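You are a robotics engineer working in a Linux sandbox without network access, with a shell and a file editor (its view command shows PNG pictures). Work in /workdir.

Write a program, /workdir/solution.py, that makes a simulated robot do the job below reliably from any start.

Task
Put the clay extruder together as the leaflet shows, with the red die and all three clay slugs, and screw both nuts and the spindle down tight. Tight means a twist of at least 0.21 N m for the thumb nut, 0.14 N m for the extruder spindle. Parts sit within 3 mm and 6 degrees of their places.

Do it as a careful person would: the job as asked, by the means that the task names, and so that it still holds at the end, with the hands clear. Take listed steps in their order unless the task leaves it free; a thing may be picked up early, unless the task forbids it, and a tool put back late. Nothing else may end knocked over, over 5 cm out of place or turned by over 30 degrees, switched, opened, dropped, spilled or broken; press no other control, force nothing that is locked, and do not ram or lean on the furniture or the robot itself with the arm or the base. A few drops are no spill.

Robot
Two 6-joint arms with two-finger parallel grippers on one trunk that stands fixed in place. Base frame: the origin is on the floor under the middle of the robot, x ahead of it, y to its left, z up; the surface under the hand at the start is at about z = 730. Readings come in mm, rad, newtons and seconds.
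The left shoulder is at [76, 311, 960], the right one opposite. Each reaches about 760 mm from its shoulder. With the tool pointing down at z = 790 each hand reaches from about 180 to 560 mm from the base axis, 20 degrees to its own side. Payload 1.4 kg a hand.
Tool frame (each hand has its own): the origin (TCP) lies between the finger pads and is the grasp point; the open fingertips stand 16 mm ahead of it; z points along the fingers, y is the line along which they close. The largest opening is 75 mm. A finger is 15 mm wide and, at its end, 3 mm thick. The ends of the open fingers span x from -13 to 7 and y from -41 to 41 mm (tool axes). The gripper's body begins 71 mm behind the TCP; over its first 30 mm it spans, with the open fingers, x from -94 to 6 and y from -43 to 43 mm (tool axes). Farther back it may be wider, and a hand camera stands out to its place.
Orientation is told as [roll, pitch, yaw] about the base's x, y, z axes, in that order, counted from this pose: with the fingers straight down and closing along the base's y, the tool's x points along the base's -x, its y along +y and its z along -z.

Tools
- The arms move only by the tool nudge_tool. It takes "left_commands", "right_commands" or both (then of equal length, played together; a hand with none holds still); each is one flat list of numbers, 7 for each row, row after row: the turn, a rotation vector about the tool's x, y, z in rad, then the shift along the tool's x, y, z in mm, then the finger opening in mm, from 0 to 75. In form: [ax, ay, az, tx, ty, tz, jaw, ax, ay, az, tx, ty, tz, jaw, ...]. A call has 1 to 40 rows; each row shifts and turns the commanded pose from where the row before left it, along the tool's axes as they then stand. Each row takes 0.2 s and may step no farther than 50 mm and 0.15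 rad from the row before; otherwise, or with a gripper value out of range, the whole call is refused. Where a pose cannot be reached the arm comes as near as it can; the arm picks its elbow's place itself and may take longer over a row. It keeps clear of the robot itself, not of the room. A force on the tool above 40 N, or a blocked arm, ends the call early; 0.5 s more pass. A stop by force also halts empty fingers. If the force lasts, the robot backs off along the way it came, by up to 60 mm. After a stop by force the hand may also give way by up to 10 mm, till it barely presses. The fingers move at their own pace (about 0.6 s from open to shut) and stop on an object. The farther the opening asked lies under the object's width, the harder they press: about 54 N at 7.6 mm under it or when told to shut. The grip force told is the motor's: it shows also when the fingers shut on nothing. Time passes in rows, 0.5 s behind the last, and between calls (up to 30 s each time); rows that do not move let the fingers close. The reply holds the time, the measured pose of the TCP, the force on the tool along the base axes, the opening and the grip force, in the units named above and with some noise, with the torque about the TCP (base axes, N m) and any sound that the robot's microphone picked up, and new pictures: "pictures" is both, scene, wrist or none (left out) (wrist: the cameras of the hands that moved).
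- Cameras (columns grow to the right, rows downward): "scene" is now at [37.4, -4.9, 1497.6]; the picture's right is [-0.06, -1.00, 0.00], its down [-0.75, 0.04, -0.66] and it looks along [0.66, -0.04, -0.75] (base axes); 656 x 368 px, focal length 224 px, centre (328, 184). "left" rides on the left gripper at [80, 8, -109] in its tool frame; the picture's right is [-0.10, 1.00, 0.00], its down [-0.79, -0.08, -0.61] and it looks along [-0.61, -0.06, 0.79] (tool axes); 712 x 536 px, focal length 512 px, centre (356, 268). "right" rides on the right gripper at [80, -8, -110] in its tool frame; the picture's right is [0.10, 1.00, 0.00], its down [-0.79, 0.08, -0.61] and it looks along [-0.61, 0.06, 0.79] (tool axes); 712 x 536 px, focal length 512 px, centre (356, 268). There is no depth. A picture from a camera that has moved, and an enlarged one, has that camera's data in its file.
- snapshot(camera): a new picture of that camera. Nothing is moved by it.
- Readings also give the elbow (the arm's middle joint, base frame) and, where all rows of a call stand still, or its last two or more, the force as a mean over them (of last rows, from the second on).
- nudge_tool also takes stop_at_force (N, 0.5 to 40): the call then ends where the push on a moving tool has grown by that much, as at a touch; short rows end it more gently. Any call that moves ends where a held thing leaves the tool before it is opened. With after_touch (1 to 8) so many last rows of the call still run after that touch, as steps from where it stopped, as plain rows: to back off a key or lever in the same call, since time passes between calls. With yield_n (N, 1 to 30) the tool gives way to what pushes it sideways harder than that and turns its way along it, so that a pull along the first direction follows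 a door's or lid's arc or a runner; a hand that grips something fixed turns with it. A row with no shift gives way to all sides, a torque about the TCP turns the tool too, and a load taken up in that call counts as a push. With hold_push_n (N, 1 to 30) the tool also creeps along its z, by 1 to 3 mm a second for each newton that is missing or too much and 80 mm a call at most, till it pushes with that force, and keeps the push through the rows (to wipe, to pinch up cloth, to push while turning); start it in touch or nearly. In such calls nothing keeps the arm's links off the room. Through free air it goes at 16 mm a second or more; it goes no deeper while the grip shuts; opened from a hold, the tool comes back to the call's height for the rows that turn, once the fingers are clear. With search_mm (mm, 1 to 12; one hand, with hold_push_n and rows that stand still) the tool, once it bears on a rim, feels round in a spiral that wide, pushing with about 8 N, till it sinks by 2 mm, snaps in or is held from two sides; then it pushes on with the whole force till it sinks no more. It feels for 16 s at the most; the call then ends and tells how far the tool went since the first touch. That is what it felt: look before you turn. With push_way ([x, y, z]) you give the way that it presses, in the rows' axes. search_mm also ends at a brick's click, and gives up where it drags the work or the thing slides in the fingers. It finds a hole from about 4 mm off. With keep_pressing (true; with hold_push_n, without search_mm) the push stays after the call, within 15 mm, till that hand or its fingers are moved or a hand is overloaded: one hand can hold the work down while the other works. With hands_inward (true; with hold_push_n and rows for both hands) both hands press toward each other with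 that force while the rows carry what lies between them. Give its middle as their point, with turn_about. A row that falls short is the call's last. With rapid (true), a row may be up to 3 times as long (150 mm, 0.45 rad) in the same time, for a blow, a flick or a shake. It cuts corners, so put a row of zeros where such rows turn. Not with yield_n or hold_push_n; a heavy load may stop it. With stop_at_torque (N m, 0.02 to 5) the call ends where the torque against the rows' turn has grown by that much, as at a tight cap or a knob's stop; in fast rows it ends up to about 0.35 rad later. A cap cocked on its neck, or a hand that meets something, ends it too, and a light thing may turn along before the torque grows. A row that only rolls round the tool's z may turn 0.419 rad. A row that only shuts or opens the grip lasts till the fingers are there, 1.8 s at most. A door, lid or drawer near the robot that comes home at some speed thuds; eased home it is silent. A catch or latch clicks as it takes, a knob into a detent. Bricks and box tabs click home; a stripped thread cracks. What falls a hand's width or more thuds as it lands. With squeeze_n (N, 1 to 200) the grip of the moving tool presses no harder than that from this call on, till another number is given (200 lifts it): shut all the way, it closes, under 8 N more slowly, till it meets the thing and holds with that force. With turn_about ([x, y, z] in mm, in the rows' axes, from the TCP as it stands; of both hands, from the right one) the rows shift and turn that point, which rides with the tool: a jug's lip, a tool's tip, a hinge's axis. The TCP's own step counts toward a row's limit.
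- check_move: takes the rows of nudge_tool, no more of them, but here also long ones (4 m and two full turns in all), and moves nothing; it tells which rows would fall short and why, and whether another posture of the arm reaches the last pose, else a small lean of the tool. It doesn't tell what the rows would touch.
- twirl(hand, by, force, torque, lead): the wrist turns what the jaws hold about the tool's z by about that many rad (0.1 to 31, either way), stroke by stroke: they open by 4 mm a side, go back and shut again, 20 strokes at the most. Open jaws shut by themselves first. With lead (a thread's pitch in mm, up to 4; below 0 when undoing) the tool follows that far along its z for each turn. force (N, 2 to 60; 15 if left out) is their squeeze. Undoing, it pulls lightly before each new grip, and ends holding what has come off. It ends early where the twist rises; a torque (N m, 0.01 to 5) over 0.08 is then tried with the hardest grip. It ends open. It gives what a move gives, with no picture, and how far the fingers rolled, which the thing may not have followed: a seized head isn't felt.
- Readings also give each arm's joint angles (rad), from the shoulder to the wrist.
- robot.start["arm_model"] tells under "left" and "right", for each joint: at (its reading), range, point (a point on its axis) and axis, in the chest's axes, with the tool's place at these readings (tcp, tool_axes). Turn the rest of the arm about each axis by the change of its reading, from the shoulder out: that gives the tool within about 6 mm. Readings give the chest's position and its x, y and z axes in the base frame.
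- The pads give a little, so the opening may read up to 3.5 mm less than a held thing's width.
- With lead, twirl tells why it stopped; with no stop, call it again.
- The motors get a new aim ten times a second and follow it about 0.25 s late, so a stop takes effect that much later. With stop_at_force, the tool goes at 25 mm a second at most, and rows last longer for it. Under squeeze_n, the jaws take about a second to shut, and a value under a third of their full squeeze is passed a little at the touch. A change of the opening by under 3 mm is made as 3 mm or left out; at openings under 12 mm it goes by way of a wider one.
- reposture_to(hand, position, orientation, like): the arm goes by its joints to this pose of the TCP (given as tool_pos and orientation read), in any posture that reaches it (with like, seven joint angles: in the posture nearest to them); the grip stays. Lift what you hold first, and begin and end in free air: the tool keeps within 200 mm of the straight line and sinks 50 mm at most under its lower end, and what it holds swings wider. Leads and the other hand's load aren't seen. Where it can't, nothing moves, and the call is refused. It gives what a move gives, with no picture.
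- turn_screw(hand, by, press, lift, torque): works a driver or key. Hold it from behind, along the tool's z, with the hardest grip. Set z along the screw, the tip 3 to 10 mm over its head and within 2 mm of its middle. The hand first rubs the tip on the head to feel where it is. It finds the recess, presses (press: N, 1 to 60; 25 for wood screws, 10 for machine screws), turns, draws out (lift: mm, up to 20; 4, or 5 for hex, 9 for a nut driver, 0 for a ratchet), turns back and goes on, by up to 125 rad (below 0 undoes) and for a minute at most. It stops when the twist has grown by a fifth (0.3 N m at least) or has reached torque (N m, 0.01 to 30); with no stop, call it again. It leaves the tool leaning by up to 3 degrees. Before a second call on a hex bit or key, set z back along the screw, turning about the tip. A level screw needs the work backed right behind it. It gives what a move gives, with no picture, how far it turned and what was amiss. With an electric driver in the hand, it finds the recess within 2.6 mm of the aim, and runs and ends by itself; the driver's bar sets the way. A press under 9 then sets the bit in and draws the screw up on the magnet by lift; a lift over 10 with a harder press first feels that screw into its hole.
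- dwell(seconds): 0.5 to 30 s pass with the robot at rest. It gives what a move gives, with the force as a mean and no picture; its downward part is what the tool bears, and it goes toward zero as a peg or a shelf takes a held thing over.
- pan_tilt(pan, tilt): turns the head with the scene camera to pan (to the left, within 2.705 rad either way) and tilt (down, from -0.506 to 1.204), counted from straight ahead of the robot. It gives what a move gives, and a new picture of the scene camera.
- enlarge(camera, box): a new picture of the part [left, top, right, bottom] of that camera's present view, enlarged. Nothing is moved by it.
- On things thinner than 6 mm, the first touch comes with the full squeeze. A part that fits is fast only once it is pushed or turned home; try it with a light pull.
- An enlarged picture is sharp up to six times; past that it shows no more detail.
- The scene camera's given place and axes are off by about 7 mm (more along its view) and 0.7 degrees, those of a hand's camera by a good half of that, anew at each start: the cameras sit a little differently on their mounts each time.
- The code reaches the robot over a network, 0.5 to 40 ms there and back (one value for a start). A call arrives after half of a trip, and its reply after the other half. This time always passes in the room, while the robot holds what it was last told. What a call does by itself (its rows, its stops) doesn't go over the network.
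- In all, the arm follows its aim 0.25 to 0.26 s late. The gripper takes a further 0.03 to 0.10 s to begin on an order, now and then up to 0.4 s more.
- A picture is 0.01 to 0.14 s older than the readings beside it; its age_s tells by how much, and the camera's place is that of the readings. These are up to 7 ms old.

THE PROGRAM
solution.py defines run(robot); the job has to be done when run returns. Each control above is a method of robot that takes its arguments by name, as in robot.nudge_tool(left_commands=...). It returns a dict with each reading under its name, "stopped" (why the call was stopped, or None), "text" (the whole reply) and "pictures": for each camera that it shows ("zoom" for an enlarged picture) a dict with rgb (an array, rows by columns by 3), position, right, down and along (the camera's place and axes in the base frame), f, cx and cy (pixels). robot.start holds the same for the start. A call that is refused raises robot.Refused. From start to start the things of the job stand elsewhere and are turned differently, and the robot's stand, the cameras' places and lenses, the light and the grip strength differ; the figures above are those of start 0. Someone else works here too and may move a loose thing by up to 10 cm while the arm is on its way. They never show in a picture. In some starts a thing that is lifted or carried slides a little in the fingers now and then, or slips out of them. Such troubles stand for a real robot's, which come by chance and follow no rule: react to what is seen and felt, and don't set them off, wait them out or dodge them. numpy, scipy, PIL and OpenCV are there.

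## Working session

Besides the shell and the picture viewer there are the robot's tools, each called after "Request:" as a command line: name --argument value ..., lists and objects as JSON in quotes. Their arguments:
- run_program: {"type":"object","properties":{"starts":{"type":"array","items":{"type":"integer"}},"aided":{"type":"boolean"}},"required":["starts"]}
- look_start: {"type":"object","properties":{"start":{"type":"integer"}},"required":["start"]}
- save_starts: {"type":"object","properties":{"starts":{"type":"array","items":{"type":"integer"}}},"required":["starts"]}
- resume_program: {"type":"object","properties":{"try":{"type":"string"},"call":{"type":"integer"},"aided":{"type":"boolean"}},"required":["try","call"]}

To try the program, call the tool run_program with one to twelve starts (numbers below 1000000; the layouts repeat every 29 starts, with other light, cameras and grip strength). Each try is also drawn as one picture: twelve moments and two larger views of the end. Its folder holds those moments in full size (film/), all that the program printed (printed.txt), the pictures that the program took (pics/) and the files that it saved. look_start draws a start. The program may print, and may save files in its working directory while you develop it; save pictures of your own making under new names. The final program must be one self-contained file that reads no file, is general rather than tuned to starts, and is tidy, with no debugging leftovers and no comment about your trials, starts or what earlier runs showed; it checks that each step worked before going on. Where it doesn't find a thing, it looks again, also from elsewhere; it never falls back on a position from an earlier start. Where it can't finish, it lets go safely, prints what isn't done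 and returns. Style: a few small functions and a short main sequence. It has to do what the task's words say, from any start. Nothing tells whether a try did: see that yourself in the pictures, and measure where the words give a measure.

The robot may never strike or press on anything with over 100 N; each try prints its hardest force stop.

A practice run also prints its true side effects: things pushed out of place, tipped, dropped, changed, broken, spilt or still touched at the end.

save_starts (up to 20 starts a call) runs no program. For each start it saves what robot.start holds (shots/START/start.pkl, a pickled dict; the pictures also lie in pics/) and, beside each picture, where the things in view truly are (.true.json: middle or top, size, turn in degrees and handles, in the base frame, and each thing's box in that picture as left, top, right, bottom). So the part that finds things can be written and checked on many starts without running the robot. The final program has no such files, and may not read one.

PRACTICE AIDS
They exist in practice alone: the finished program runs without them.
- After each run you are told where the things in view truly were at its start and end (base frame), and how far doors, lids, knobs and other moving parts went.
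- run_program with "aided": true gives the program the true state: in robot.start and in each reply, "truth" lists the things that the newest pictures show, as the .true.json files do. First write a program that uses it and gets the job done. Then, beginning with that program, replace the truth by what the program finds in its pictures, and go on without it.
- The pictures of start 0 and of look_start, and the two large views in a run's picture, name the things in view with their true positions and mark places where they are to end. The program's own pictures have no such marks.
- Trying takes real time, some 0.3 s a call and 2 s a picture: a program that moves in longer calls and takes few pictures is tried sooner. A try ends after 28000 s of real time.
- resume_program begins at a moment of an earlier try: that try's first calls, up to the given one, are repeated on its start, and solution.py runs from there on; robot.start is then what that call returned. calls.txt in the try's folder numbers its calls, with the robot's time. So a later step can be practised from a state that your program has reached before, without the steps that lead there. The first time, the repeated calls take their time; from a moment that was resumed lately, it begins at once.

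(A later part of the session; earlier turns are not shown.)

```bash
cd /workdir; cat src/survey.py src/plan.py
```

```text
from calib import *


# ---------------------------------------------------------------- finding things

Look = collections.namedtuple("Look", "count solid colour leeway tilts")  # one solid's colour against the table's; degrees
ANY_TILT = (0, 15, 30, 48, 68, 90, 115, 145, 180)
LOOKS = {
    "board": Look(1, 0, (-0.22, 0.3, 0.06), (0.2, 0.1, 0.05), (0,)),
    "stand": Look(1, 0, (-0.75, -1.0, 0.19), (0.4, 0.4, 0.15), (0,)),
    "leaflet": Look(1, 1, (-0.9, -0.8, 0.1), (0.4, 0.4, 0.15), (0,)),
    "holder": Look(1, 0, (-0.35, 0.55, 0.1), (0.4, 0.12, 0.05), (0,)),
    "green die": Look(1, 0, (-0.65, -0.56, 0.95), (0.5, 0.5, 0.3), (0, 25)),
    "yellow die": Look(1, 0, (-0.27, 1.7, 0.9), (0.5, 0.5, 0.3), (0, 25)),
    "spindle": Look(1, 2, (-0.67, 1.3, -0.6), (0.5, 0.5, 0.3), (0, 70, 78, 86, 94)),
    "die": Look(1, 0, (-0.67, 1.4, -0.67), (0.5, 0.5, 0.3), ANY_TILT[:6]),
    "yoke": Look(1, 0, (-0.75, -0.9, 0.19), (0.4, 0.45, 0.15), (0, 25, 90, 165)),
    "barrel": Look(1, 1, (-0.6, 0.05, 0.02), (0.4, 0.2, 0.05), (0, 15, 82, 90, 98, 180)),
    "piston": Look(1, 0, (0.1, -0.2, -0.01), (0.25, 0.08, 0.04), ANY_TILT),
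    "slug": Look(3, 0, (-0.6, -0.02, -0.03), (0.25, 0.1, 0.04), ANY_TILT[:6]),
    "nut": Look(2, 1, (-1.0, -0.3, -0.07), (0.45, 0.1, 0.05), ANY_TILT),
}
ROUND = ("holder", "green die", "yellow die", "die", "barrel", "piston", "slug", "nut")
SUPPORTS = ("table", "board", "wall")
BEVELS, LIKELY, SURE = 0.25, 0.16, 0.25
CELL = 4.0
GRID = np.stack(np.meshgrid(np.arange(200, 900, CELL), np.arange(-600, 600, CELL), [TABLE_Z + 28], indexing="ij"), -1)[:, :, 0]


def resting_axes(kind):
    """The ways in which a thing of this kind may lie."""
    return [turn(Z, yaw) @ turn(X, tilt_ * DEG) for tilt_ in LOOKS[kind].tilts
            for yaw in np.linspace(0, 2 * np.pi, int(24 * np.sin(tilt_ * DEG)) + 1 if kind in ROUND else 60, endpoint=False)]


@functools.cache
def painted(kind):
    """Some points within the solid that has the kind's colour."""
    corners = SHAPES[kind].solids[LOOKS[kind].solid].edges()[:, 0]
    points = np.random.default_rng(0).dirichlet(np.full(len(corners), 3 / len(corners)), 30) @ corners
    return points - points.mean(0) + corners.mean(0)


@functools.cache
def girth(kind):
    """How much outline a thing of this kind usually shows."""
    return outline(Thing(kind, np.eye(4), resting=False), np.array([-400, 200, 800]), BEVELS)[2].sum()


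def oddness(thing):
    """Things mostly stand upright, except the spindle."""
    return 0.0 if thing.kind == "spindle" else 0.03 * tilt(thing.pose)


def missing(world, kind):
    return LOOKS[kind].count - sum(t.kind == kind for t in world.things + [arm.load for arm in world.arms if arm.load])


def standing(things):
    return [t for t in things if t.kind not in SUPPORTS]


def mounted(world):
    """The stand and the parts that sit on it."""
    return [world.one("stand")] + [t for t in world.things if not t.resting]


def ground(world, points):
    """The height of the table, the board or the stand's foot under each point."""
    insides = (0.3 - t.distance(points * [1, 1, 0] + (t.pose[2, 3] + PLATE / 2) * Z) / 1.5 for t in world.things if t.kind in ("board", "stand"))
    return TABLE_Z + PLATE * sum(np.clip(inside, 0, 1) for inside in insides)


def rested(world, thing, eye, tipping):
    """The thing, slid along the line of sight, and tipped by steps of so many degrees, till it lies on the ground."""
    ray, around = (thing.middle - eye) / (thing.middle - eye)[2], np.linspace(0, 2 * np.pi, 16, endpoint=False)
    tips = np.r_[np.zeros((1, 6)), np.c_[np.zeros((16, 3)), np.cos(around), np.sin(around), np.zeros(16)]] * DEG
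    for share in (0, 1, 1, 1, 0.6, 0.6, 0.3, 0.3, 0.15, 0.15, 0.07, 0.03):
        poses = motion(tips[:17 if tipping else 1] * share * tipping, thing.middle) @ thing.pose
        points = apply(poses, thing.shape.points)
        rise = ((TABLE_Z if thing.kind == "board" else ground(world, points)) - points[..., 2]).max(1)
        thing = thing.at(shifted(poses[rise.argmin()], 0.6 * rise.min() * ray))
    return thing


def best_matches(view, things, likeness=None, count=5):
    """Slides each of the things across the picture. Gives those that match it best, and the best upright one."""
    kind, radius, rng = things[0].kind, things[0].shape.radius, np.random.default_rng(0)
    scale = view.f / norm(things[0].middle - view.eye)
    blur = min((2.5, 4, 6, 10), key=lambda b: abs(b - 0.07 * radius * scale))
    steps = np.arange(-14, 15) * blur / scale
    shifts = np.array([s for s in itertools.product(steps, steps, [0]) if np.hypot(*s[:2]) < radius]) @ view.pose[:3, :3].T
    offsets, found = view.project(things[0].middle + shifts)[:, None] - view.project(things[0].middle), []
    for thing in things:
        points, tangents, weights = outline(thing.in_the_air(), view.eye, BEVELS)
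        i = rng.choice(len(points), 120, p=weights / weights.sum())
        i = i[~thing.hides(points[i], view.eye)]
        support = edge_support(view, view.project(points[i]) + offsets, edge_normals(view, points[i], tangents[i]), blur)
        merit = (support - 0.25).sum(1) / 120 * weights.sum() / girth(kind) - oddness(thing)
        if likeness:
            merit += 0.3 * likeness(kind, view.project(apply(thing.pose, painted(kind))) + offsets).mean(1)
        found.append((merit.max(), thing.at(shifted(thing.pose, shifts[merit.argmax()]))))
    things = [thing for _, thing in sorted(found, key=lambda f: -f[0])]
    return things[:count] + [t for t in things if tilt(t.pose) < DEG and t not in things[:count]][:1]


def close_fit(world, view, part):
    """How well a close picture shows a part near where the head saw it, and the pose that it shows."""
    others, found = world.all_but(part), []
    ray = unit(part.middle - world.head.sight().eye)
    turned = [part.at(shifted(axes, part.middle - apply(axes, part.shape.middle))) for axes in resting_axes(part.kind) if part.kind in ROUND]
    for guess in [part] + (best_matches(view, turned, count=8) if turned else []):
        spread = spread_of([2.5, 2.5, 4], 0, swing(Z, ray)) + spread_of(0, {"yoke": 3, "spindle": [2, 2, 20]}.get(part.kind, 6), guess.pose[:3, :3])
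        for share in (1, 0.5):
            result = fit([view], [guess.in_the_air()], share * spread, others, edges_of=functools.partial(visible_edges, bevels=BEVELS), guessing=share == 1)
            guess = guess.at(result.move @ guess.pose)
        shown = visible_edges(view, [guess.in_the_air()], others, BEVELS)[2].sum() / girth(part.kind)
        floating = abs((guess.points[:, 2] - ground(world, guess.points)).min())
        found.append(((result.score - 0.3) * shown ** 0.6 - oddness(guess) - 0.01 * max(floating - 7, 0), result.score, guess.pose))
    log('  close', part.kind, ' '.join(f'{a:.2f},{b:.2f},{tilt(T) / DEG:.0f}' for a, b, T in found))
    return max(found, key=lambda f: f[0])[1:]


class Search:
    """Looks for things in one picture."""

    def __init__(self, world, view):
        self.world, self.view, self.pixels = world, view, view.project(GRID)
        self.bare = view.shows(GRID, standing(world.things), depth=-2)
        self.away = np.maximum(sum(t.distance(GRID) for t in world.things if t.kind == "board"), np.zeros(self.bare.shape))
        table = lookup(view.colours, self.pixels) - np.multiply.outer(ground(world, GRID) > TABLE_Z, LOOKS["board"].colour)
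        self.table = np.median(table[self.bare & (self.away < 80)], axis=0)

    def likeness(self, kind, pixels):
        return np.exp(-0.25 * norm((lookup(self.view.colours, pixels) - self.table - LOOKS[kind].colour) / LOOKS[kind].leeway) ** 2)

    def seeds(self, kind):
        """Places that have the kind's colour and edges around, best first."""
        size = np.sqrt(np.prod(painted(kind)[:, :2].std(0))) / CELL
        edges = norm(self.view.edges_at(self.pixels, 4))
        like = self.likeness(kind, self.pixels) * (1 - self.likeness("board", self.pixels)) * self.bare
        merit = cv2.GaussianBlur(like, (0, 0), size) - 0.4 * cv2.GaussianBlur(like, (0, 0), 3 * size)
        merit *= cv2.GaussianBlur(edges * self.bare, (0, 0), 1.5 * size) / (1 + (self.away / 150) ** 2)
        for _ in range(LOOKS[kind].count + 5):
            seed = GRID[np.unravel_index(np.argmax(merit * self.bare), merit.shape)]
            merit[norm(GRID - seed) < 3 * size * CELL] = 0
            yield seed

    def guesses(self, kind, seed):
        """The poses near a seed whose outlines and colour match best."""
        ray, things = (seed - self.view.eye) / (seed - self.view.eye)[2], []
        for axes in resting_axes(kind):
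            inner = apply(axes, painted(kind))
            height = TABLE_Z + PLATE / 2 - apply(axes, SHAPES[kind].points)[:, 2].min() + inner[:, 2].mean()
            things.append(Thing(kind, shifted(axes, seed + ray * (height - seed[2]) - inner.mean(0))))
        return best_matches(self.view, things, self.likeness)

    def evidence(self, thing, trust=0.0):
        """How much the edges and the colour in the picture speak for a thing. A hidden colour counts by the trust."""
        view, others, inner = self.view, self.world.all_but(thing), apply(thing.pose, painted(thing.kind))
        points, tangents, weights = visible_edges(view, [thing.in_the_air()], others, BEVELS)
        if not len(points):
            return 0.0
        pixels, normals = view.project(points)[None], edge_normals(view, points, tangents)
        contrast = abs(self.likeness(thing.kind, pixels + 2 * normals) - self.likeness(thing.kind, pixels - 2 * normals))
        support = np.maximum(edge_support(view, pixels, normals, 1.5), contrast)[0]
        seen = view.shows(inner, standing(others))
        colour = (self.likeness(thing.kind, view.project(inner)[None])[0] @ seen + 3 * trust) / (seen.sum() + 3)
        return (support - 0.3) @ weights / girth(thing.kind) * min(colour / 0.6, 1)

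    def polished(self, thing, tipping, leaning):
        """The thing, laid onto the picture and onto the ground."""
        others, size = self.world.all_but(thing), thing.shape.radius / 30
        for share in (1, 0.3):
            thing = rested(self.world, thing, self.view.eye, tipping)
            spread = spread_of([2 + size, 2 + size, 0.01], [leaning, leaning, 4]) * share
            found = fit([self.view], [thing.in_the_air()], spread, others, edges_of=functools.partial(visible_edges, bevels=BEVELS), guessing=share * size > 1.5)
            thing = thing.at(found.move @ thing.pose)
        return thing

    def best_of(self, guesses):
        """The evidence for the best pose near these guesses, and the thing at that pose. Steady poses are preferred."""
        tries = [(self.polished(t, 0, 0.01), 0.0) for t in guesses if len(LOOKS[t.kind].tilts) == 1]
        if not tries:
            tries = [(self.polished(t, 8, 1), 0.0) for t in guesses] + [(self.polished(t, 0, 5), 0.1) for t in guesses[:3]]
        scores = [self.evidence(thing) - oddness(thing) - doubt for thing, doubt in tries]
        return max(scores), tries[np.argmax(scores)][0]

    def follow(self, group):
        """Shifts a rigid group of things onto the picture. Tells whether it is still there, as far as that shows."""
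        thing, others = group[0], self.world.all_but(*group)
        shown = visible_edges(self.view, [thing.in_the_air()], self.world.all_but(thing), BEVELS)[2].sum() / girth(thing.kind)
        if shown < 0.35:
            return True
        found = fit([self.view], [t.in_the_air() for t in group], spread_of([2, 2, 0.01], [0.01, 0.01, 1]), others,
                    edges_of=functools.partial(visible_edges, bevels=BEVELS), guessing=False)
        for t in group:
            t.pose = found.move @ t.pose
        log('  follow', thing.kind, round(shown, 2), round(self.evidence(thing, 0.6), 2), gap(pose(thing.middle), found.move @ pose(thing.middle))[:2])
        return self.evidence(thing, trust=0.6) > LIKELY * min(shown, 1)

    def board_guess(self):
        """The pose at which the board covers the most of its colour."""
        woody, yaws = self.likeness("board", self.pixels), np.arange(0, 180, 3) * DEG
        offsets = np.mgrid[-90:91, -90:91, 1:2][..., 0].transpose(1, 2, 0) * CELL
        shapes = [np.float32(Thing("board", turn(Z, yaw)).distance(offsets) < 0) for yaw in yaws]
        covers = np.array([cv2.filter2D(woody, -1, shape / shape.sum(), borderType=cv2.BORDER_CONSTANT) for shape in shapes])
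        k, i, j = np.unravel_index(covers.argmax(), covers.shape)
        return Thing("board", turn(Z, yaws[k], GRID[i, j] - SHAPES["board"].middle))

    def find(self, kind):
        """Adds the missing things of a kind to the world."""
        def add(thing):
            if missing(self.world, kind) and all(t.distance(thing.middle) > 3 for t in standing(self.world.things)):
                self.world.things.append(thing)
                self.bare[self.bare] = ~thing.hides(GRID[self.bare], self.view.eye, depth=-2)

        unsure = []
        for seed in self.seeds(kind):
            if not missing(self.world, kind):
                break
            score, thing = self.best_of([self.board_guess()] if kind == "board" else self.guesses(kind, seed))
            log('  seed', kind, seed, round(score, 2), thing.middle, round(tilt(thing.pose) / DEG))
            if score > SURE:
                add(thing)
            elif score > LIKELY and all(t.kind != kind or t.distance(thing.middle) > 10 for t in self.world.mirages):
                unsure.append((score, thing))
        for _, thing in sorted(unsure, key=lambda f: -f[0]):
            add(thing)


def follow_stand(world, view):
    """Keeps track of the stand and what it carries."""
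    group, before = mounted(world), world.things
    if Search(world, view).follow(group):
        return
    world.things = world.all_but(*group)
    Search(world, view).find("stand")
    found, world.things = [t.pose for t in world.things if t.kind == "stand"], before
    log('  STAND LOST', len(found))
    if found:
        move = twin("stand", found[0], group[0].pose) @ inv(group[0].pose)
        for thing in group:
            thing.pose = move @ thing.pose


def twin(kind, goal, like):
    """The goal, turned about its axis as far as a thing of this kind doesn't mind, to be nearest the given pose."""
    T = inv(goal) @ like
    return goal @ turn(Z, np.pi * (T[0, 0] < 0) if kind in ("yoke", "stand") else np.arctan2(T[1, 0] - T[0, 1], T[0, 0] + T[1, 1]))


def update(world, known=()):
    """Brings the world up to date with what the head sees. Gives the cells that it saw bare."""
    x, y, _ = (520, 0, 0) if missing(world, "board") else world.one("board").middle
    view = world.head.mosaic(np.array(list(itertools.product((x - 230, x + 290), (y - 520, y + 520), (TABLE_Z, TABLE_Z + 70)))))
    world.things = [t for t in world.things if t.kind != "clutter"]
    search = Search(world, view)
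    world.things = [t for t in world.things if t in known or t.kind not in LOOKS or t.kind == "stand" or not t.resting or search.follow([t])]
    if missing(world, "board"):
        Search(world, view).find("board")
    if not missing(world, "stand"):
        follow_stand(world, view)
    search = Search(world, view)
    for kind in LOOKS:
        search.find(kind)
    return search.bare


def survey(world, kinds=(), looks=0):
    """Looks at everything with the arms out of the way, and then for things of these kinds that are missing."""
    for arm in world.arms:
        arm.park()
    bare = update(world)
    if missing(world, "board") or missing(world, "stand"):
        raise Trouble("the board with the stand isn't to be seen")
    seek(world, kinds, bare, looks)


def seek(world, kinds, bare, looks):
    """Looks for missing things with the hands' cameras, first where the head can't see."""
    def visible(choice):
        sight = choice[0].sight(choice[1])
        seen = spots[sight.frames(spots, 40) & (unit(sight.eye - spots)[:, 2] > 0.5)]
        return sight.shows(seen, standing(world.things), depth=-8).sum()

    chance = np.exp(-(np.maximum(world.one("board").distance(GRID), 0) / 100) ** 2) * (world.one("stand").distance(GRID) > 0)
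    for _ in range(looks):
        if not any(missing(world, kind) for kind in kinds):
            break
        chance *= np.where(cv2.erode(np.uint8(bare), np.ones((9, 9))), 0.05, 1)
        spots = world.rng.choice(GRID.reshape(-1, 3), 200, p=chance.ravel() / chance.sum())
        choices = [(arm, q) for arm in world.arms for spot in spots[:8] for q in viewpoints(arm, spot, 300, 450, 45, 100, steepest=-0.6)[:4]]
        if choices:
            arm, q = max(choices, key=visible)
            arm.set_jaw(OPEN)
            arm.travel(q, margin=40)
            search = Search(world, arm.view())
            for kind in kinds:
                search.find(kind)
            bare = search.bare
            arm.park()


def prepare(world):
    """Finds the things and learns the errors of arms and cameras."""
    world.things = [t for t in world.things if t.kind == "table"] + [Thing("clutter", pose((720, 0, TABLE_Z)))]
    world.call("pan_tilt", pan=0, tilt=0.95)
    survey(world)
    world.things.append(Thing("wall", pose((500, world.one("board").middle[1] - 740, 0))))
    calibration = Calibration(world)
    calibration.add(world.head.view(world.one("stand").points, 100))
    for arm in world.arms:
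        calibrate(calibration, arm)
        arm.park()
    world.things = [t for t in world.things if t.kind not in LOOKS or t in calibration.anchors]
    survey(world, LOOKS, looks=3)
from survey import *


# ---------------------------------------------------------------- choosing grips

Grip = collections.namedtuple("Grip", "width lowest squeeze")  # lowest: the fingertips' height over the part's foot
GRIPS = {"die": Grip(46, 5.5, 30), "barrel": Grip(55, 58, 40), "slug": Grip(38, 10, 6), "piston": Grip(22, 11, 30),
         "yoke": Grip(30, 2.5, 40), "nut": Grip(29, 4, 30), "spindle": Grip(45, 84, 200)}
PAD = pose((0, 0, 9))  # the middle of the fingertips' pads
PITCHES = np.r_[-90:-40:10, -40:-20:5, -20:40:10, 40:60:5, 60:101:10] * DEG
BACKS = ((0, 4), (12, 7), (30, 10), (55, 12), (85, 12), (120, 12))  # mm back from a grip, and the gap wanted there
LOOK_FROM = 55  # mm back from a grip
Way = collections.namedtuple("Way", "merit grip back")
Choice = collections.namedtuple("Choice", "merit arm part way grips")  # grips: those that the way to take a part allows later


def grip_poses(kind, pitch, yaw, shallower=0.0):
    """Tool poses in a part's axes: the fingers close across its axis, and lean against it by the pitch."""
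    height = GRIPS[kind].lowest + shallower + 6.5 * (abs(np.cos(pitch)) + abs(np.sin(pitch)))
    return turn(Z, yaw, np.multiply.outer(height, Z)) @ turn(Y, -pitch) @ pose(axes=DOWN) @ inv(PAD)


def spins(kind):
    """The turns about its axis that a part doesn't mind."""
    return np.arange(0, 360, 180 if kind == "yoke" else 10) * DEG


def grip_table(kind, makeshift):
    """The grips of a part; those of one row differ only by a spin. Makeshift ones will only do to move it about."""
    rows = [(pitch, 0.0, shallower) for shallower in (0, 2.5) for pitch in PITCHES]
    if makeshift and kind == "yoke":
        rows += [(pitch, yaw * DEG, 13.0) for pitch in PITCHES[::2] for yaw in range(15, 180, 15)]  # by the bush
    pitch, yaw, shallower = np.array(rows).T[..., None]
    return grip_poses(kind, pitch, yaw + spins(kind), shallower)


def rolled(grips, angle):
    """The grips, tipped so that the pads don't meet the part squarely; it comes square as they shut."""
    pads = (grips @ PAD)[..., :3, 3]
    return turn(np.cross(grips[..., :3, 1], Z), angle, pads) @ pose(-pads) @ grips


def backed(tool, distance):
    return tool @ pose((0, 0, -distance))


def ways_out(arm, tools, opening, least, ignore=(), limit=0.2):
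    """For each tool pose: how easily (0 to 1) the open hand backs out of it, and how far it must go to be clear."""
    merit, back, live = np.ones(len(tools)), np.zeros(len(tools)), np.arange(len(tools))
    for distance, wanted in BACKS:
        q = arm.joints(backed(tools[live], distance))
        merit[live] = np.minimum(merit[live], joint_room(q) / 0.2)
        live, q = live[merit[live] > limit], q[merit[live] > limit]
        if not len(live):
            break
        gaps = arm.clearance(q, opening, ignore=ignore, enough=18.0)
        merit[live], back[live] = np.minimum(merit[live], gaps / wanted), distance
        live = live[(merit[live] > limit) & ((gaps < 18) | (distance < least))]
    merit[live] = 0
    return np.where(merit > limit, merit, 0), back


def best_ways(arm, kind, place, grips, opening, least, ignore=(), hover=0.0):
    """For each row of grips, the best one for a part at this place."""
    tools = (place @ grips).reshape(-1, 4, 4)
    merit, back = ways_out(arm, tools, opening, least, ignore)
    if hover:
        good = np.flatnonzero(merit)
        above, further = ways_out(arm, shifted(tools[good], hover * Z), GRIPS[kind].width, least, ignore)
        merit[good], back[good] = np.minimum(merit[good], above), np.maximum(back[good], further)
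    ease = 0.1 * np.minimum(joint_room(arm.joints(tools)), 0.8) - 0.03 * abs(arm.joints(tools)[:, 5])
    merit, back = (merit + (merit > 0) * ease).reshape(grips.shape[:2]), back.reshape(grips.shape[:2])
    return [Way(merit[row, i], grips[row, i], back[row, i]) for row, i in enumerate(merit.argmax(1))]


def takes(world, part, makeshift=False):
    """The ways in which the arms can take a part, with a good view of it."""
    grips, found = grip_table(part.kind, makeshift), []
    leaning = part.kind in ROUND and tilt(part.pose) > 12 * DEG
    for arm, roll in itertools.product(world.arms, (0, -14, 14) if leaning else (0,)):
        ways = best_ways(arm, part.kind, part.pose, rolled(grips, roll * DEG), GRIPS[part.kind].width + 14, LOOK_FROM, [arm.other])
        for row in np.flatnonzero([way.merit for way in ways]):
            sight = Sight(arm.lens, arm.camera_at(arm.joints(backed(part.pose @ ways[row].grip, LOOK_FROM))), [])
            shown = visible_edges(sight, [part], world.all_but(part))[2].sum() / visible_edges(sight, [part], [])[2].sum()
            merit = ways[row].merit * min(shown / 0.7, 1) * (0.9 if row >= len(PITCHES) else 1) * (0.75 if roll else 1)
            found.append(Choice(merit, arm, part, ways[row], grips[row]))
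    return found


def choose(choices, goal, hover):
    """The best way to take a part, so that it can be put at the goal with the same grip."""
    found = [Choice(0.0, None, None, None, None)]
    for (arm, part), group in itertools.groupby(choices, key=lambda choice: (choice.arm, choice.part)):
        group = list(group)
        puts = best_ways(arm, part.kind, goal, np.array([c.grips for c in group]), GRIPS[part.kind].width + 4, 30, [part, arm.other], hover)
        found += [c._replace(merit=0.7 * min(c.merit, put.merit) + 0.15 * (c.merit + put.merit)) for c, put in zip(group, puts) if put.merit]
    return max(found, key=lambda choice: choice.merit)


def free_rests(world, kind, ignore=(), count=1000):
    """Poses, drawn at random, at which a part would lie on the board well clear of other things."""
    rng, board, shape = world.rng, world.one("board"), SHAPES[kind]
    axes = turn(Z, rng.uniform(0, 2 * np.pi, count)) @ turn(X, 78 * DEG * (kind == "spindle"))
    spots = apply(board.pose, rng.uniform([-300, -90, PLATE], [300, 90, PLATE], (count, 3)))
    rests = pose(spots) @ axes @ pose(-shape.middle)
    points = apply(rests, shape.points[::5])
    rests[:, 2, 3] += spots[:, 2] - points[..., 2].min(1)
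    on_board = (abs(apply(inv(board.pose), points.reshape(-1, 3))[:, :2]).reshape(count, -1, 2) < [320, 100]).all((1, 2))
    gaps = clearance([(shape, rests)], standing(world.all_but(*ignore)), count)
    order = np.argsort(norm(spots[:, :2] - [400, 0]) / 8 - gaps + rng.normal(0, 10, count))
    return rests[order[(on_board & (gaps > 20))[order]]]


def choose_relay(world, part, goal, hover):
    """A place to put a part down, from which it is easier to take to the goal, and the choice that gets it there."""
    home, choices, found = part.pose, takes(world, part, makeshift=True), (0.0, None, None)
    for rest in free_rests(world, part.kind, [part])[:40]:
        first = choose(choices, rest, 15)
        if first.merit > found[0] + 0.05:
            part.pose = rest
            merit = min(first.merit, choose(takes(world, part), goal, hover).merit + 0.1)
            part.pose = home
            found = max(found, (merit, first, rest), key=lambda f: f[0])
        if found[0] > 0.8:
            break
    return found
```

```bash
cd /workdir; cat src/job.py
```

```text
from plan import *


# ---------------------------------------------------------------- taking, carrying and putting down

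def apart(A, B):
    """How far two poses are apart, in mm and in degrees."""
    step = gap(A, B)
    return np.array([norm(step[:3]), norm(step[3:]) / DEG])


def see_load(arm, view):
    """Corrects where the load sits in the fingers. Tells whether it shows there."""
    held, pad, axes = arm.held, (arm.tool @ PAD)[:3, 3], arm.tool[:3, :3]
    found = fit([view], [held], spread_of([2.5, 0.5, 2.5], [0.7, 4, 0.7], axes), arm.world.things, pivot=pad)
    if found.score < 0.7:
        wide = fit([view], [held], spread_of([6, 1, 6], [3, 15, 3], axes), arm.world.things, pivot=pad)
        found = wide if wide.score > found.score + 0.1 else found
    log('  load', round(found.score, 2), gap(pose(pad), found.move @ pose(pad)) @ np.kron(np.eye(2), axes) / [1, 1, 1, DEG, DEG, DEG])
    if found.score > 0.35:
        arm.load.pose = inv(arm.tool) @ found.move @ held.pose
    return found.score > 0.35


def look_at(arm, part):
    """Corrects a loose part's pose by a close picture."""
    world = arm.world
    score, seen = close_fit(world, arm.view(part.points, 25), part)
    if score < 0.42:
        world.things.remove(part)
        world.mirages.append(part)
        raise Trouble(f"the {part.kind} isn't where it was")
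    part.pose = twin(part.kind, seen, part.pose)


def inspect(world, part):
    """Sends a hand to where its camera has a good view of a loose part."""
    choices = [(arm, q) for arm in world.arms for q in viewpoints(arm, part.middle, 170, 280, 30, 500, steepest=-0.6)[:20]]
    if choices:
        arm, q = max(choices, key=lambda c: visible_edges(c[0].sight(c[1]), [part], world.all_but(part))[2].sum())
        arm.other.park()
        arm.set_jaw(OPEN)
        arm.travel(q, margin=30)
        look_at(arm, part)
        log('  inspected', versus(world, part))


def approach(arm, part, way):
    """Brings the open hand before a part and looks again. Tells whether all is as planned."""
    world, planned, opening = arm.world, part.at(part.pose), GRIPS[part.kind].width + 14
    arm.other.park()
    arm.set_jaw(opening)
    arm.travel(arm.joints(backed(part.pose @ way.grip, way.back)))
    if way.back > LOOK_FROM:
        arm.glide(backed(part.pose @ way.grip, LOOK_FROM), 10)
    look_at(arm, part)
    before = world.things
    update(world, known=[part])
    moved = set(world.things) - set(before)
    log('  seen', versus(world, part), 'shift', part.middle - planned.middle, apart(part.pose, planned.pose), 'moved', [t.kind for t in moved])
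    if moved and not ways_out(arm, (planned.pose @ way.grip)[None], opening, LOOK_FROM, [part])[0][0]:
        return False
    return norm(part.middle - planned.middle) < 10 and apart(part.pose, planned.pose)[1] < 8


def pinched(T):
    """A part's pose in the tool's axes, once the pads have squared and centred it."""
    T = motion(np.r_[0, 0, 0, rotvec(swing(T[:3, 2], T[:3, 2] * [1, 0, 1]))], PAD[:3, 3]) @ T
    return shifted(T, -T[1, 3] * Y)


def grasp(arm, part, way):
    """Shuts the fingers on a part that they stand before, and lifts it."""
    grip, tool = GRIPS[part.kind], part.pose @ way.grip
    arm.glide(backed(tool, 12))
    arm.glide(tool, 4)
    arm.settle(tool)
    log('  miss', gap(arm.tool, tool)[:3])
    arm.set_jaw(0, squeeze_n=grip.squeeze)
    if not -7 < arm.opening - grip.width < 3:
        raise Trouble(f"the fingers didn't close on the {part.kind}")
    arm.world.things.remove(part)
    arm.load = Thing(part.kind, pinched(inv(arm.tool) @ part.pose), resting=False)
    arm.glide(shifted(arm.tool, 30 * Z), 6)
    if not see_load(arm, arm.view(arm.held.points, 15)):
        raise Trouble(f"the {part.kind} isn't in the fingers as it should be")
    log('  held', versus(arm.world, arm.held))


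def tool_for(arm, place, like):
    """The tool pose near the given one that holds the load at a place."""
    return twin(arm.load.kind, place, like @ arm.load.pose) @ inv(arm.load.pose)


def way_to(arm, place, hover):
    """The best way to put the load at a place, as it sits in the fingers now."""
    grips = turn(Z, spins(arm.load.kind)) @ inv(arm.load.pose)
    return best_ways(arm, arm.load.kind, shifted(place, 2 * Z), grips[None], arm.opening + 5, 30, [arm.other], hover - 2)[0]


def carry(arm, place, hover):
    """Carries the load to before a place, and watches for it sliding. Gives the way to put it there."""
    for _ in range(3):
        way, before = way_to(arm, place, hover), arm.load.pose
        if not way.merit:
            raise Trouble(f"the {arm.load.kind} can't be put there with this grip")
        arm.travel(arm.joints(backed(shifted(place @ way.grip, hover * Z), way.back)))
        see_load(arm, arm.view(arm.held.points, 15))
        if (apart(before, arm.load.pose) < [5, 4]).all():
            break
    return way._replace(grip=inv(place) @ tool_for(arm, place, place @ way.grip))


def let_go(arm, back):
    """Opens the fingers and backs off. Gives the part that they held."""
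    part, here = Thing(arm.load.kind, arm.held.pose), arm.tool
    arm.load = None
    arm.world.things.append(part)
    arm.set_jaw(arm.opening + 6)
    arm.glide(backed(here, back), 6)
    return part


def put_down(arm, rest):
    """Lays the load on the board."""
    way = carry(arm, rest, 15)
    arm.glide(shifted(rest @ way.grip, 15 * Z), 8)
    arm.glide(shifted(rest @ way.grip, -Z), 3)
    let_go(arm, way.back)


def fetch(world, kind, goal, hover):
    """Takes a part with a grip that lets it be put at the goal, if need be by way of another place. Gives the arm."""
    inspected = []
    for _ in range(8):
        parts = [t for t in world.things if t.kind == kind and t.resting]
        if not parts:
            raise Trouble(f"the {kind} isn't to be found")
        choice, rest = choose([take for part in parts for take in takes(world, part)], goal, hover), None
        if choice.merit < 0.45 and (unsure := [part for part in parts if part not in inspected]):
            inspect(world, unsure[0])
            inspected.append(unsure[0])
            continue
        if choice.merit < 0.45:
            merit, *relay = max((choose_relay(world, part, goal, hover) for part in parts), key=lambda f: f[0])
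            log('  relay', choice.merit, merit)
            choice, rest = relay if merit > choice.merit + 0.15 else (choice, None)
        if not choice.arm:
            raise Trouble(f"no hand can take the {kind}")
        log('FETCH', versus(world, choice.part), choice.arm.name, round(choice.merit, 2), choice.way.back, 'pitch', round(np.arctan2(-choice.way.grip[2, 0], -choice.way.grip[2, 2]) / DEG), 'roll', round(choice.way.grip[2, 1] / DEG), rest is not None and rest[:3, 3])
        inspected.append(choice.part)
        if approach(choice.arm, choice.part, choice.way):
            grasp(choice.arm, choice.part, choice.way)
            if rest is None:
                return choice.arm
            put_down(choice.arm, rest)
            survey(world, [kind], looks=3)
    raise Trouble(f"the {kind} can't be got hold of")


def withdraw(arm):
    """Gets a hand out from among the things, and its load onto the board."""
    arm.set_jaw(0 if arm.load else max(arm.jaw, arm.opening + 6))
    if arm.clearance(arm.q[None], load=arm.load, enough=20)[0] < 15:
        back = -arm.tool[:3, 2]
        paths = [arm.joints(shifted(arm.tool, np.outer(range(4, 41, 4), unit(way)))) for way in (Z, back, Z + back)]
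        arm.drive(max(paths, key=lambda q: min(arm.clearance(q, load=arm.load).min(), 100 * joint_room(q).min())))
    if arm.load:
        arm.other.park()
        rests = free_rests(arm.world, arm.load.kind)[:25]
        put_down(arm, max(rests, key=lambda rest: min(way_to(arm, rest, 15).merit, 1)))


# ---------------------------------------------------------------- mounting a part on the stand

def near_points(things, place, radius):
    points = np.concatenate([t.points for t in things])
    return points[norm(points - place) < radius]


def telling(sight, things, others, direction, place, radius):
    """How well the edges that a camera sees near a place show a shift in this direction."""
    points, tangents, weights = visible_edges(sight, things, others)
    across = unit(np.cross(tangents, points - sight.eye)) @ direction
    return (weights * across ** 2 * (norm(points - place) < radius)).sum()


def watch(arm, part, seat, depth):
    """Sends a free hand to where its camera best sees a part shift against its seat in the direction depth."""
    world, foot = arm.world, part.pose[:3, 3]
    group = [t for t in mounted(world) if t is not part]
    loose = standing(world.all_but(part, *group))
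    if arm.jaw < OPEN:
        arm.park()
        arm.set_jaw(OPEN)
    choices = np.r_[[arm.q], viewpoints(arm, (foot + seat) / 2, 200, 380, 35)]
    lines = arm.camera_at(choices)[:, :3, 3] - foot
    promise = 2 * norm(np.cross(unit(lines), depth)) - norm(lines) / 1000 - norm((choices - arm.q) * TRAVEL) / 3000

    def worth(i):
        sight = arm.sight(choices[i])
        seen = min(telling(sight, [part], group + loose, depth, foot, 60), telling(sight, group, loose + [part], depth, seat, 70))
        return promise[i] + np.log(min(seen, 60) + 0.1) + 0.3 * (i == 0)

    chosen = max([0, *np.argsort(-promise)[:120:3]], key=worth)
    log('  watch', len(choices), chosen, round(promise[chosen], 2), round(np.exp(worth(chosen) - promise[chosen])), lines[chosen])
    if chosen:
        arm.travel(choices[chosen], margin=30)


def anchor(world, view, part, place):
    """Corrects a picture's camera pose by the stand, leaving a part aside. Tells whether enough of the stand shows."""
    group, spread = [t for t in mounted(world) if t is not part], spread_of(2, 0.4)
    found = fit([view], group, spread, [part, *world.all_but(part, *group)], pivot=place)
    doubt = np.linalg.eigvalsh(inv(found.firmness + inv(spread) ** 2)[:3, :3]) ** 0.5
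    log('  anchor', view.owner.name, round(found.score, 2), gap(pose(place), found.move @ pose(place)) / [1, 1, 1, DEG, DEG, DEG], doubt)
    if found.score < 0.45 or doubt[1] > 0.5:
        return False
    view.move(inv(found.move))
    return True


def second_view(arm, first, part, seat):
    """Two pictures of a part at its seat from different sides, both tied to the stand; the first one is on offer."""
    world = arm.world
    views = [first] if anchor(world, first, part, seat) else []
    for _ in range(4):
        watch(arm.other, part, seat, unit(seat - (views or [first])[-1].eye))
        view = arm.other.view(np.r_[part.points, near_points(mounted(world), seat, 70)])
        if anchor(world, view, part, seat):
            views.append(view)
        if len(views) == 2:
            return views
    raise Trouble("the stand isn't where it was")


def sight_load(arm, seat):
    """Where the load truly is against the stand."""
    world = arm.world
    view = arm.view(np.r_[arm.held.points, near_points(mounted(world), seat[:3, 3], 70)])
    see_load(arm, view)
    views = second_view(arm, view, arm.held, seat[:3, 3])
    tool = view.pose @ inv(arm.mount)
    pad, held = (tool @ PAD)[:3, 3], arm.load.at(tool @ arm.load.pose)
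    found = fit(views, [held], spread_of(2, [0.7, 2, 0.7], tool[:3, :3]), world.things, pivot=pad)
    log('  load2', round(found.score, 2), gap(pose(pad), found.move @ pose(pad)) @ np.kron(np.eye(2), tool[:3, :3]) / [1, 1, 1, DEG, DEG, DEG], 'OFF', offset(held.kind, seat, found.move @ held.pose), true_off(world, held.kind, seat))
    if found.score < 0.4:
        raise Trouble(f"the {held.kind} isn't in the fingers as it should be")
    return found.move @ held.pose


def sight_part(arm, part):
    """How well a part on the stand shows at its pose, and where it truly is."""
    world, seat = arm.world, part.pose[:3, 3]
    views = second_view(arm, arm.view(np.r_[part.points, near_points(mounted(world), seat, 70)]), part, seat)
    found = fit(views, [part], spread_of(1.5, [2, 2, 20 if part.kind == "spindle" else 1]), world.all_but(part))
    log('  part', round(found.score, 2), 'OFF', offset(part.kind, part.pose, found.move @ part.pose), true_off(world, part.kind, part.pose))
    return found.score, found.move @ part.pose


def offset(kind, seat, seen):
    """How far a part is beside its seat and over it (mm), and how far it is turned from it (degrees)."""
    step = gap(twin(kind, seat, seen), seen)
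    return np.array([norm(step[:2]), step[2], norm(step[3:]) / DEG])


def line_up(arm, seat, hover):
    """Gets the load right over its seat. Gives the tool pose at which it will sit there."""
    for _ in range(3):
        seen = sight_load(arm, seat)
        tool = twin(arm.load.kind, seat, seen) @ inv(seen) @ arm.tool
        if (offset(arm.load.kind, seat, seen)[::2] < [3, 2]).all():
            break
        arm.glide(shifted(tool, hover * Z), 4)
    return tool


def lower(arm, tool, step, feeling):
    """Lowers the load into its seat. Where it is caught on the rim, it stops, or feels round for the way in."""
    def height():
        log('  lower', gap(tool, arm.tool) / [1, 1, 1, DEG, DEG, DEG], arm.reading("wrist_force"))
        return gap(tool, arm.tool)[2]

    for attempt in range(4):
        if attempt == 0 or norm(gap(tool, arm.tool)[:2]) > 0.7:
            arm.glide(shifted(tool, (step.depth + 2) * Z), 2)
            height()
    arm.glide(shifted(tool, (step.depth - 6) * Z), 1.5)
    if height() > step.depth - 1.5 and feeling:
        arm.play(np.zeros((2, 6)), hold_push_n=5, search_mm=3, push_way=(-arm.told[2, :3]).tolist())
        arm.aim = arm.told
    if height() < step.depth - 1.5 and step.depth > 6:
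        arm.glide(shifted(arm.aimed, (-(0 if step.fall else 3) - gap(tool, arm.aimed)[2]) * Z), 2, touching=True)
    arm.glide(shifted(arm.aimed, np.clip(height() - gap(tool, arm.aimed)[2] - 1.5, 0, 5) * Z), touching=True)


def insert(arm, seat, step):
    """Puts the hovering load into its seat."""
    for attempt in range(5):
        tool = line_up(arm, seat, step.hover)
        lower(arm, tool, step, feeling=attempt > 0 and not step.fall)
        off = offset(step.kind, seat, sight_load(arm, seat))
        if (off < [2, min(step.depth - 1.2, 3), 3.5]).all():
            return
        arm.glide(shifted(arm.aimed, (step.hover - gap(tool, arm.aimed)[2]) * Z), 3, touching=True)
    raise Trouble(f"the {step.kind} doesn't go into its place")


def mount(world, step):
    """Takes a part and puts it in its place on the stand."""
    def seat():
        return world.one("stand").pose @ pose((step.x, 0, step.z))

    survey(world, [step.kind], looks=0 if any(t.kind == step.kind and t.resting for t in world.things) else 8)
    arm = fetch(world, step.kind, seat(), step.hover)
    checkpoint(world, 'taken')
    planned = seat()
    way = carry(arm, planned, step.hover)
    update(world)
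    if (apart(planned, seat()) > [4, 3]).any():
        raise Trouble("the stand has been moved")
    arm.glide(shifted(seat() @ way.grip, step.hover * Z), 8)
    insert(arm, seat(), step)
    part = let_go(arm, way.back)
    part.pose, part.resting = twin(step.kind, seat(), part.pose), False
    score, seen = sight_part(arm, part)
    if step.fall and score < 0.65:
        part.pose = shifted(part.pose, -step.fall * Z)
    elif step.fall or score < 0.4 or (offset(step.kind, seat(), seen) > [2, 1.8, 4]).any():
        part.resting = True
        part.pose = close_fit(world, arm.view(part.points, 25), part)[1]
        raise Trouble(f"the {step.kind} doesn't sit in its place")
```

```bash
cd /workdir; cat src/screw.py src/main.py dev/common.py; cat tools/lg.sh; ls dev tools runs | head -120
```

```text
from job import *


# ---------------------------------------------------------------- screwing a part down

Thread = collections.namedtuple("Thread", "lead length torque")  # mm a turn, mm from first bite to tight, N m to stop at
THREADS = {"nut": Thread(1.25, 7.5, 0.4), "spindle": Thread(2.0, 12.5, 0.3)}
STROKE_GAP = 13  # how much wider than the knob the fingers open between strokes


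class Arc:
    """The hand's way round a knob, with the arm's errors along it."""

    def __init__(self, arm, part, pitch, yaws, entry):
        self.arm, self.part, self.pitch, self.yaws, self.entry = arm, part, pitch, yaws, entry
        self.errors = np.zeros((3, 6))

    def tools(self, index=slice(None), drop=0.0):
        place, share = shifted(self.part.pose, -drop * Z), np.linspace(0, 2, len(self.yaws))
        errors = np.column_stack([np.interp(share, range(3), column) for column in self.errors.T])
        return (motion(errors, place[:3, 3]) @ place @ grip_poses(self.part.kind, self.pitch, self.yaws))[index]

    @property
    def here(self):
        return np.argmin(norm(gap(self.tools(), self.arm.tool)[:, 3:]))

    def sweep(self, end, drop=0.0, stride=2, **options):
        index = np.linspace(self.here, end, abs(end - self.here) // stride + 2).round().astype(int)[1:]
        return self.arm.drive(self.arm.joints(self.tools(index, drop)), touching=True, **options)

    def error_here(self):
        """Looks at the arm's error at this posture, and at how far down the part has come."""
        world, part = self.arm.world, self.part
        view = self.arm.view(np.r_[part.points, near_points(mounted(world), part.pose[:3, 3], 90)])
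        anchor(world, view, part, part.middle)
        found = fit([view], [part], spread_of([0.7, 0.7, 1.5], [1, 1, 20 * (part.kind == "spindle")]), world.all_but(part))
        if found.score < 0.35:
            raise Trouble(f"the {part.kind} isn't on its thread")
        log('  knob', round(found.score, 2), gap(part.pose, found.move @ part.pose) / [1, 1, 1, DEG, DEG, DEG], round(part.pose[2, 3] - world.one('stand').pose[2, 3], 1), true_off(world, part.kind, part.pose))
        part.pose = shifted(part.pose, 0.5 * (apply(found.move, part.middle) - part.middle)[2] * Z)
        return gap(part.pose, self.arm.camera_at(self.arm.q) @ inv(view.pose) @ part.pose)


def longest_arc(world, part):
    """The arm, pitch and range of headings (clockwise) that give the longest stroke."""
    opening, best = GRIPS[part.kind].width + STROKE_GAP, (0, None)
    for arm, pitch in itertools.product(world.arms, np.arange(20, 81, 10) * DEG):
        yaws = heading(part.middle - shoulder(arm.side)) - heading(part.pose[:3, 0]) + np.arange(128, -129, -4) * DEG
        tools, free = part.pose @ grip_poses(part.kind, pitch, yaws), np.ones(len(yaws), bool)
        for drop in (0, THREADS[part.kind].length):
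            q = arm.joints(shifted(tools, -drop * Z))
            free &= joint_room(q) > 0.1
            free[free] = arm.clearance(q[free], opening, ignore=[part, arm.other], enough=10) > 2
        run = max(np.split(np.flatnonzero(free), np.flatnonzero(np.diff(np.flatnonzero(free)) > 1) + 1), key=len)
        if len(run) - pitch * 3 > max(best[0], 8):
            merit, back = ways_out(arm, tools[run], opening, 30, [arm.other])
            if merit.any():
                best = len(run) - pitch * 3, Arc(arm, part, pitch, yaws[run], (merit.argmax(), back[merit.argmax()]))
    if not best[1]:
        raise Trouble(f"no hand can turn the {part.kind}")
    return best[1]


def screw_down(world, part, step):
    """Turns a part that sits on its thread, stroke by stroke, until it is tight."""
    arc, thread = longest_arc(world, part), THREADS[part.kind]
    arm, last, opening, (entry, back) = arc.arm, len(arc.yaws) - 1, GRIPS[part.kind].width + STROKE_GAP, arc.entry
    log('ARC', arm.name, arc.pitch / DEG, last * 4, arc.entry)
    arm.other.park()
    arm.set_jaw(opening)
    arm.travel(arm.joints(backed(arc.tools(entry), back)))
    arc.errors[:] = arc.error_here()
    arm.glide(arc.tools(entry), 6)
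    for station in (2, 1):
        arc.sweep(station * last // 2)
        arc.errors[station] = arc.error_here()
    stops = 0
    for stroke in range(int(1.5 * thread.length / thread.lead * 90 / last) + 6):
        arc.sweep(0)
        change = arc.error_here() - arc.errors[0]
        arc.errors += change * (0.5 if stroke else np.eye(3, 1))
        log('  errors', arc.errors[:, :3].ravel())
        arm.glide(arc.tools(0))
        arm.set_jaw(0, squeeze_n=200 if stops else 22)
        whole = arc.sweep(last, drop=1.5, stride=1 if stops else 2, stop_at_torque=thread.torque if stops else 0.2)
        turned = arc.yaws[0] - arc.yaws[arc.here]
        arm.set_jaw(opening)
        part.pose = shifted(part.pose, -thread.lead * turned / (2 * np.pi) * Z)
        log('  STROKE', stroke, whole, turned / DEG)
        stops = 0 if whole else stops + 1
        if stops > 2 and turned < 15 * DEG:
            break
    arc.sweep(entry)
    arm.glide(backed(arm.tool, back), 6)
    part.pose = twin(part.kind, world.one("stand").pose @ pose((step.x, 0, step.z - thread.length)), part.pose)
    score, seen = sight_part(arm, part)
    if stops < 3 or score < 0.4 or offset(part.kind, part.pose, seen)[1] > 1.5:
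        part.pose = shifted(part.pose, (seen - part.pose)[2, 3] * Z)
        raise Trouble(f"the {part.kind} doesn't come tight")
from screw import *


# ---------------------------------------------------------------- the job

class Step(collections.namedtuple("Step", "name kind x z depth fall")):
    """A part is let go with its foot at x and z in the stand's axes, depth under the rim of its seat; a slug then falls."""

    @property
    def hover(self):
        return self.depth + 7


STEPS = [
    Step("red die", "die", 0, 53, 4, 0),
    Step("barrel", "barrel", 0, 57, 10, 0),
    Step("first slug", "slug", 0, 133, 8, 66),
    Step("second slug", "slug", 0, 133, 8, 44),
    Step("third slug", "slug", 0, 133, 8, 22),
    Step("piston", "piston", 0, 133, 8, 0),
    Step("yoke", "yoke", 0, 160, 24, 0),
    Step("first nut", "nut", POST_X, 181.5, 2.5, 0),
    Step("second nut", "nut", -POST_X, 181.5, 2.5, 0),
    Step("spindle", "spindle", 0, 169, 11, 0),
]


def do_step(world, step):
    """Mounts the step's part, unless it is on the stand already, and screws it down if it has a thread."""
    if len(mounted(world)) <= STEPS.index(step) + 1:
        mount(world, step)
        checkpoint(world, 'mounted')
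    if step.kind in THREADS:
        screw_down(world, mounted(world)[-1], step)


def persist(world, action, *arguments, tries=6):
    """Does something; when it goes wrong, clears the hands and starts over."""
    for attempt in range(tries):
        try:
            for arm in world.arms if attempt else ():
                withdraw(arm)
            return action(world, *arguments)
        except (Trouble, world.robot.Refused) as trouble:
            last = trouble
            log('TROUBLE', trouble); print(world.robot.n, str(trouble)[:100])
    raise Trouble(str(last))


def clear_hands(world):
    for arm in world.arms:
        arm.park()


def run(robot, world=None, first=0):
    todo = STEPS[first:]
    try:
        if not world:
            world = World(robot)
            persist(world, prepare)
        while todo:
            checkpoint(world, todo[0].name)
            persist(world, do_step, todo[0])
            todo.pop(0)
    except Trouble as trouble:
        print(f"Not done: {', '.join(step.name for step in todo)} ({trouble}).")
    try:
        persist(world, clear_hands)
    except Trouble as trouble:
        print(f"The hands aren't clear ({trouble}).")
    world.head.view(mounted(world)[0].points); print(report(world))
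from main import *
import pickle, time, traceback, sys, os, json
np.set_printoptions(suppress=True, precision=2, linewidth=200)
LOGF = open('log.txt', 'w') if __name__ != 'common' else None
VIEWF = open('views.pkl', 'wb') if LOGF else None
def log(*a):
    print(*a, file=LOGF, flush=True)
def short(t): return t['name'].split()[-1]
class Proxy:
    def __init__(s, robot):
        s._r = robot; s.start = robot.start; s.Refused = robot.Refused; s.n = 0; s.truth = robot.start.get('truth'); s.known = {}
    def __getattr__(s, name):
        def f(**k):
            t = time.time(); r = getattr(s._r, name)(**k); s.n += 1
            if r.get('truth'): s.truth = r['truth']
            h = 'left' if 'left_commands' in k or k.get('hand') == 'left' or k.get('camera') == 'left' else 'right'
            o = {a: (len(b) // 7 if 'commands' in a else b) for a, b in k.items()}
            extra = ' | '.join(l for l in r['text'].split('\n') if not l.startswith(('clock','left_','right_','chest','head pan','truth')) and 'joints allow' not in l)[:400]
            if name in ('snapshot', 'enlarge'): log(f"#{s.n} {name} {k['camera']} [{time.time()-t:.1f}s]")
            else: log(f"#{s.n} {name} {o} t={r.get('clock')} {r.get(h+'_tool_pos')} F{r.get(h+'_wrist_force')} M{r.get(h+'_wrist_torque')} o={r.get(h+'_opening')} g={r.get(h+'_finger_force')} {r.get('stopped')} {extra} [{time.time()-t:.1f}s]")
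            return r
        return f
def state_of(w):
    lens = lambda o: dict(o.lens, rgb=o.lens['rgb'].shape)
    return dict(n=w.robot.n, arms=[(a.errors, a.mount, a.jaw, a.load and (a.load.kind, a.load.pose), a.aim) for a in w.arms], head=w.head.errors,
                things=[(t.kind, t.pose, t.resting) for t in w.things], lens=[lens(o) for o in (w.head, *w.arms)], truth=w.robot.truth,
                readings={a: b for a, b in w.readings.items() if a not in ('pictures', 'text', 'truth', 'arm_model')})
def world_of(robot, st):
    first = robot.start; robot.n = st['n']
    pics = {k: dict(l, rgb=np.zeros(l['rgb'], np.uint8)) for k, l in zip(('scene', 'left', 'right'), st['lens'])}
    robot.start = dict(st['readings'], pictures=pics)
    w = World(robot); robot.start = first; w.head.errors = st['head']
    for a, (e, m, j, l, aim) in zip(w.arms, st['arms']): a.errors, a.mount, a.jaw, a.load, a.aim = e, m, j, l and Thing(*l, resting=False), aim
    w.things = [Thing(k, T, resting=r) for k, T, r in st['things']]
    return w
def checkpoint(w, tag):
    if LOGF: pickle.dump(state_of(w), open(f'state_{w.robot.n}.pkl', 'wb')); log('CHECKPOINT', tag, w.robot.n, round(time.process_time()))
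def restore(robot, run, n): return world_of(robot, pickle.load(open(f'/workdir/runs/{run}/state_{n}.pkl', 'rb')))
if LOGF:
    _init = View.__init__
    def _record(s, picture, owner, stance, blockers):
        _init(s, picture, owner, stance, blockers)
        png = cv2.imencode('.png', np.clip(picture['rgb'], 0, 255).astype(np.uint8), [cv2.IMWRITE_PNG_COMPRESSION, 1])[1]
        pickle.dump(dict(state_of(owner.world), picture=dict(picture, rgb=png), owner=getattr(owner, 'name', 'head'), by=sys._getframe(2).f_code.co_name), VIEWF); VIEWF.flush()
    View.__init__ = _record
def truth_things(truth):
    out = []
    for t in truth:
        k = short(t)
        if k not in SHAPES or k == 'leaflet': continue
        T = turn(Z, t['yaw'] * DEG, t['centre']) @ pose((0, 0, -t['size'][2] / 2))
        th = Thing(k, T); th.tilt = t['tilt']; out.append(th)
        if k == 'board': out.append(Thing('holder', T @ pose((287, -37, 12))))
    return out
def show(T): return f"{T[:3,3]} z{T[:3,2]/DEG} yaw {heading(T[:3,0])/DEG:.1f}"
def true_of(w, kind, near):
    c = [t for t in w.robot.truth or [] if t['name'].endswith(kind.split()[-1])]
    if c:
        t = min(c, key=lambda t: norm(np.subtract(t['centre'], near))); return t['centre'], t['yaw'], t['tilt']
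def versus(w, t):
    r = true_of(w, t.kind, t.middle)
    return f"{t.kind} {t.middle.round(1)} tilt {tilt(t.pose) / DEG:.0f}" + (f" TRUE d{(t.middle - r[0]).round(1)} tilt {r[2]}" if r else '')
def true_off(w, kind, seat):
    """the true place of the part's foot against the seat, by way of the true stand"""
    st = true_of(w, 'stand', seat[:3, 3])
    if not st: return ''
    mine = w.one('stand'); T = twin('stand', turn(Z, st[1] * DEG, st[0]) @ pose((0, 0, -92)), mine.pose) @ inv(mine.pose) @ seat
    r = true_of(w, kind, apply(T, SHAPES[kind].middle))
    return r and f"TRUE {(r[0] - apply(T, SHAPES[kind].middle)).round(1)} yaw {r[1]} tilt {r[2]} stand {st}"
def report(w):
    st = true_of(w, 'stand', np.zeros(3))
    if not st: return ''
    T = inv(turn(Z, st[1] * DEG, st[0]) @ pose((0, 0, -92)))
    return ' '.join(f"{short(t)}{apply(T, t['centre']).round().astype(int).tolist()}/{t['tilt']}" for t in w.robot.truth if short(t) in GRIPS and norm(apply(T, t['centre'])[:2]) < 70)
job = run
def run(robot):
    p = Proxy(robot)
    try: (main if 'main' in globals() else job)(p)
    except Exception: print(traceback.format_exc()[-900:])
#!/bin/bash
# compact view of a run's log: lg.sh run [first line]
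tail -n +${2:-1} /workdir/runs/$1/log.txt | grep -v -E "^#[0-9]+ (snapshot|enlarge)" | sed -E "s/nudge_tool \{'(l|r)[a-z]+_commands': /\1/; s/ None  ?\[.*//; s/, /,/g" | cut -c1-${3:-200}
dev:
armdata.py
armfit.py
common.py
common_old.py
dry.py
exp1.py
exp10.py
exp11.py
exp12.py
exp13.py
exp2.py
exp3.py
exp4.py
exp5.py
exp6.py
exp7.py
exp8.py
exp9.py
feas.py
feas2.py
offline.py
scenes.py
tlook.py
tsurvey.py
vw.py

runs:
003_start0
004_start0
005_start0
006_start0
007_start0
007_start10
007_start14
007_start22
007_start28
007_start7
008_start14
009_start14
010_start14
011_start14
012_start14
013_start14
014_start22
015_start22
016_start22
017_start22
018_start22
019_start22
020_start22
021_start22
022_start22
023_start22
024_start22
025_start22
026_start22
027_start22
028_start14
028_start24
029_start0
029_start1
029_start10
029_start11
029_start2
029_start3
029_start4
029_start5
029_start6
029_start7
029_start8
029_start9
030_start12
030_start13
030_start15
030_start16
030_start17
030_start18
030_start19
030_start9
031_start20
031_start21
031_start22
031_start23
031_start25
031_start26
031_start27
031_start28
032_start1
032_start14
032_start15
032_start2
032_start26
032_start9
033_start17
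033_start2
033_start22
034_start1
034_start11
034_start13
034_start14
034_start15
034_start18
034_start24
034_start25
034_start4
034_start5
034_start7
034_start9

tools:
P.pkl
allscenes.py
build.py
cal_0.pkl
cal_14.pkl
calib_data.py
cmd.py
dims.py
dims2.py
```

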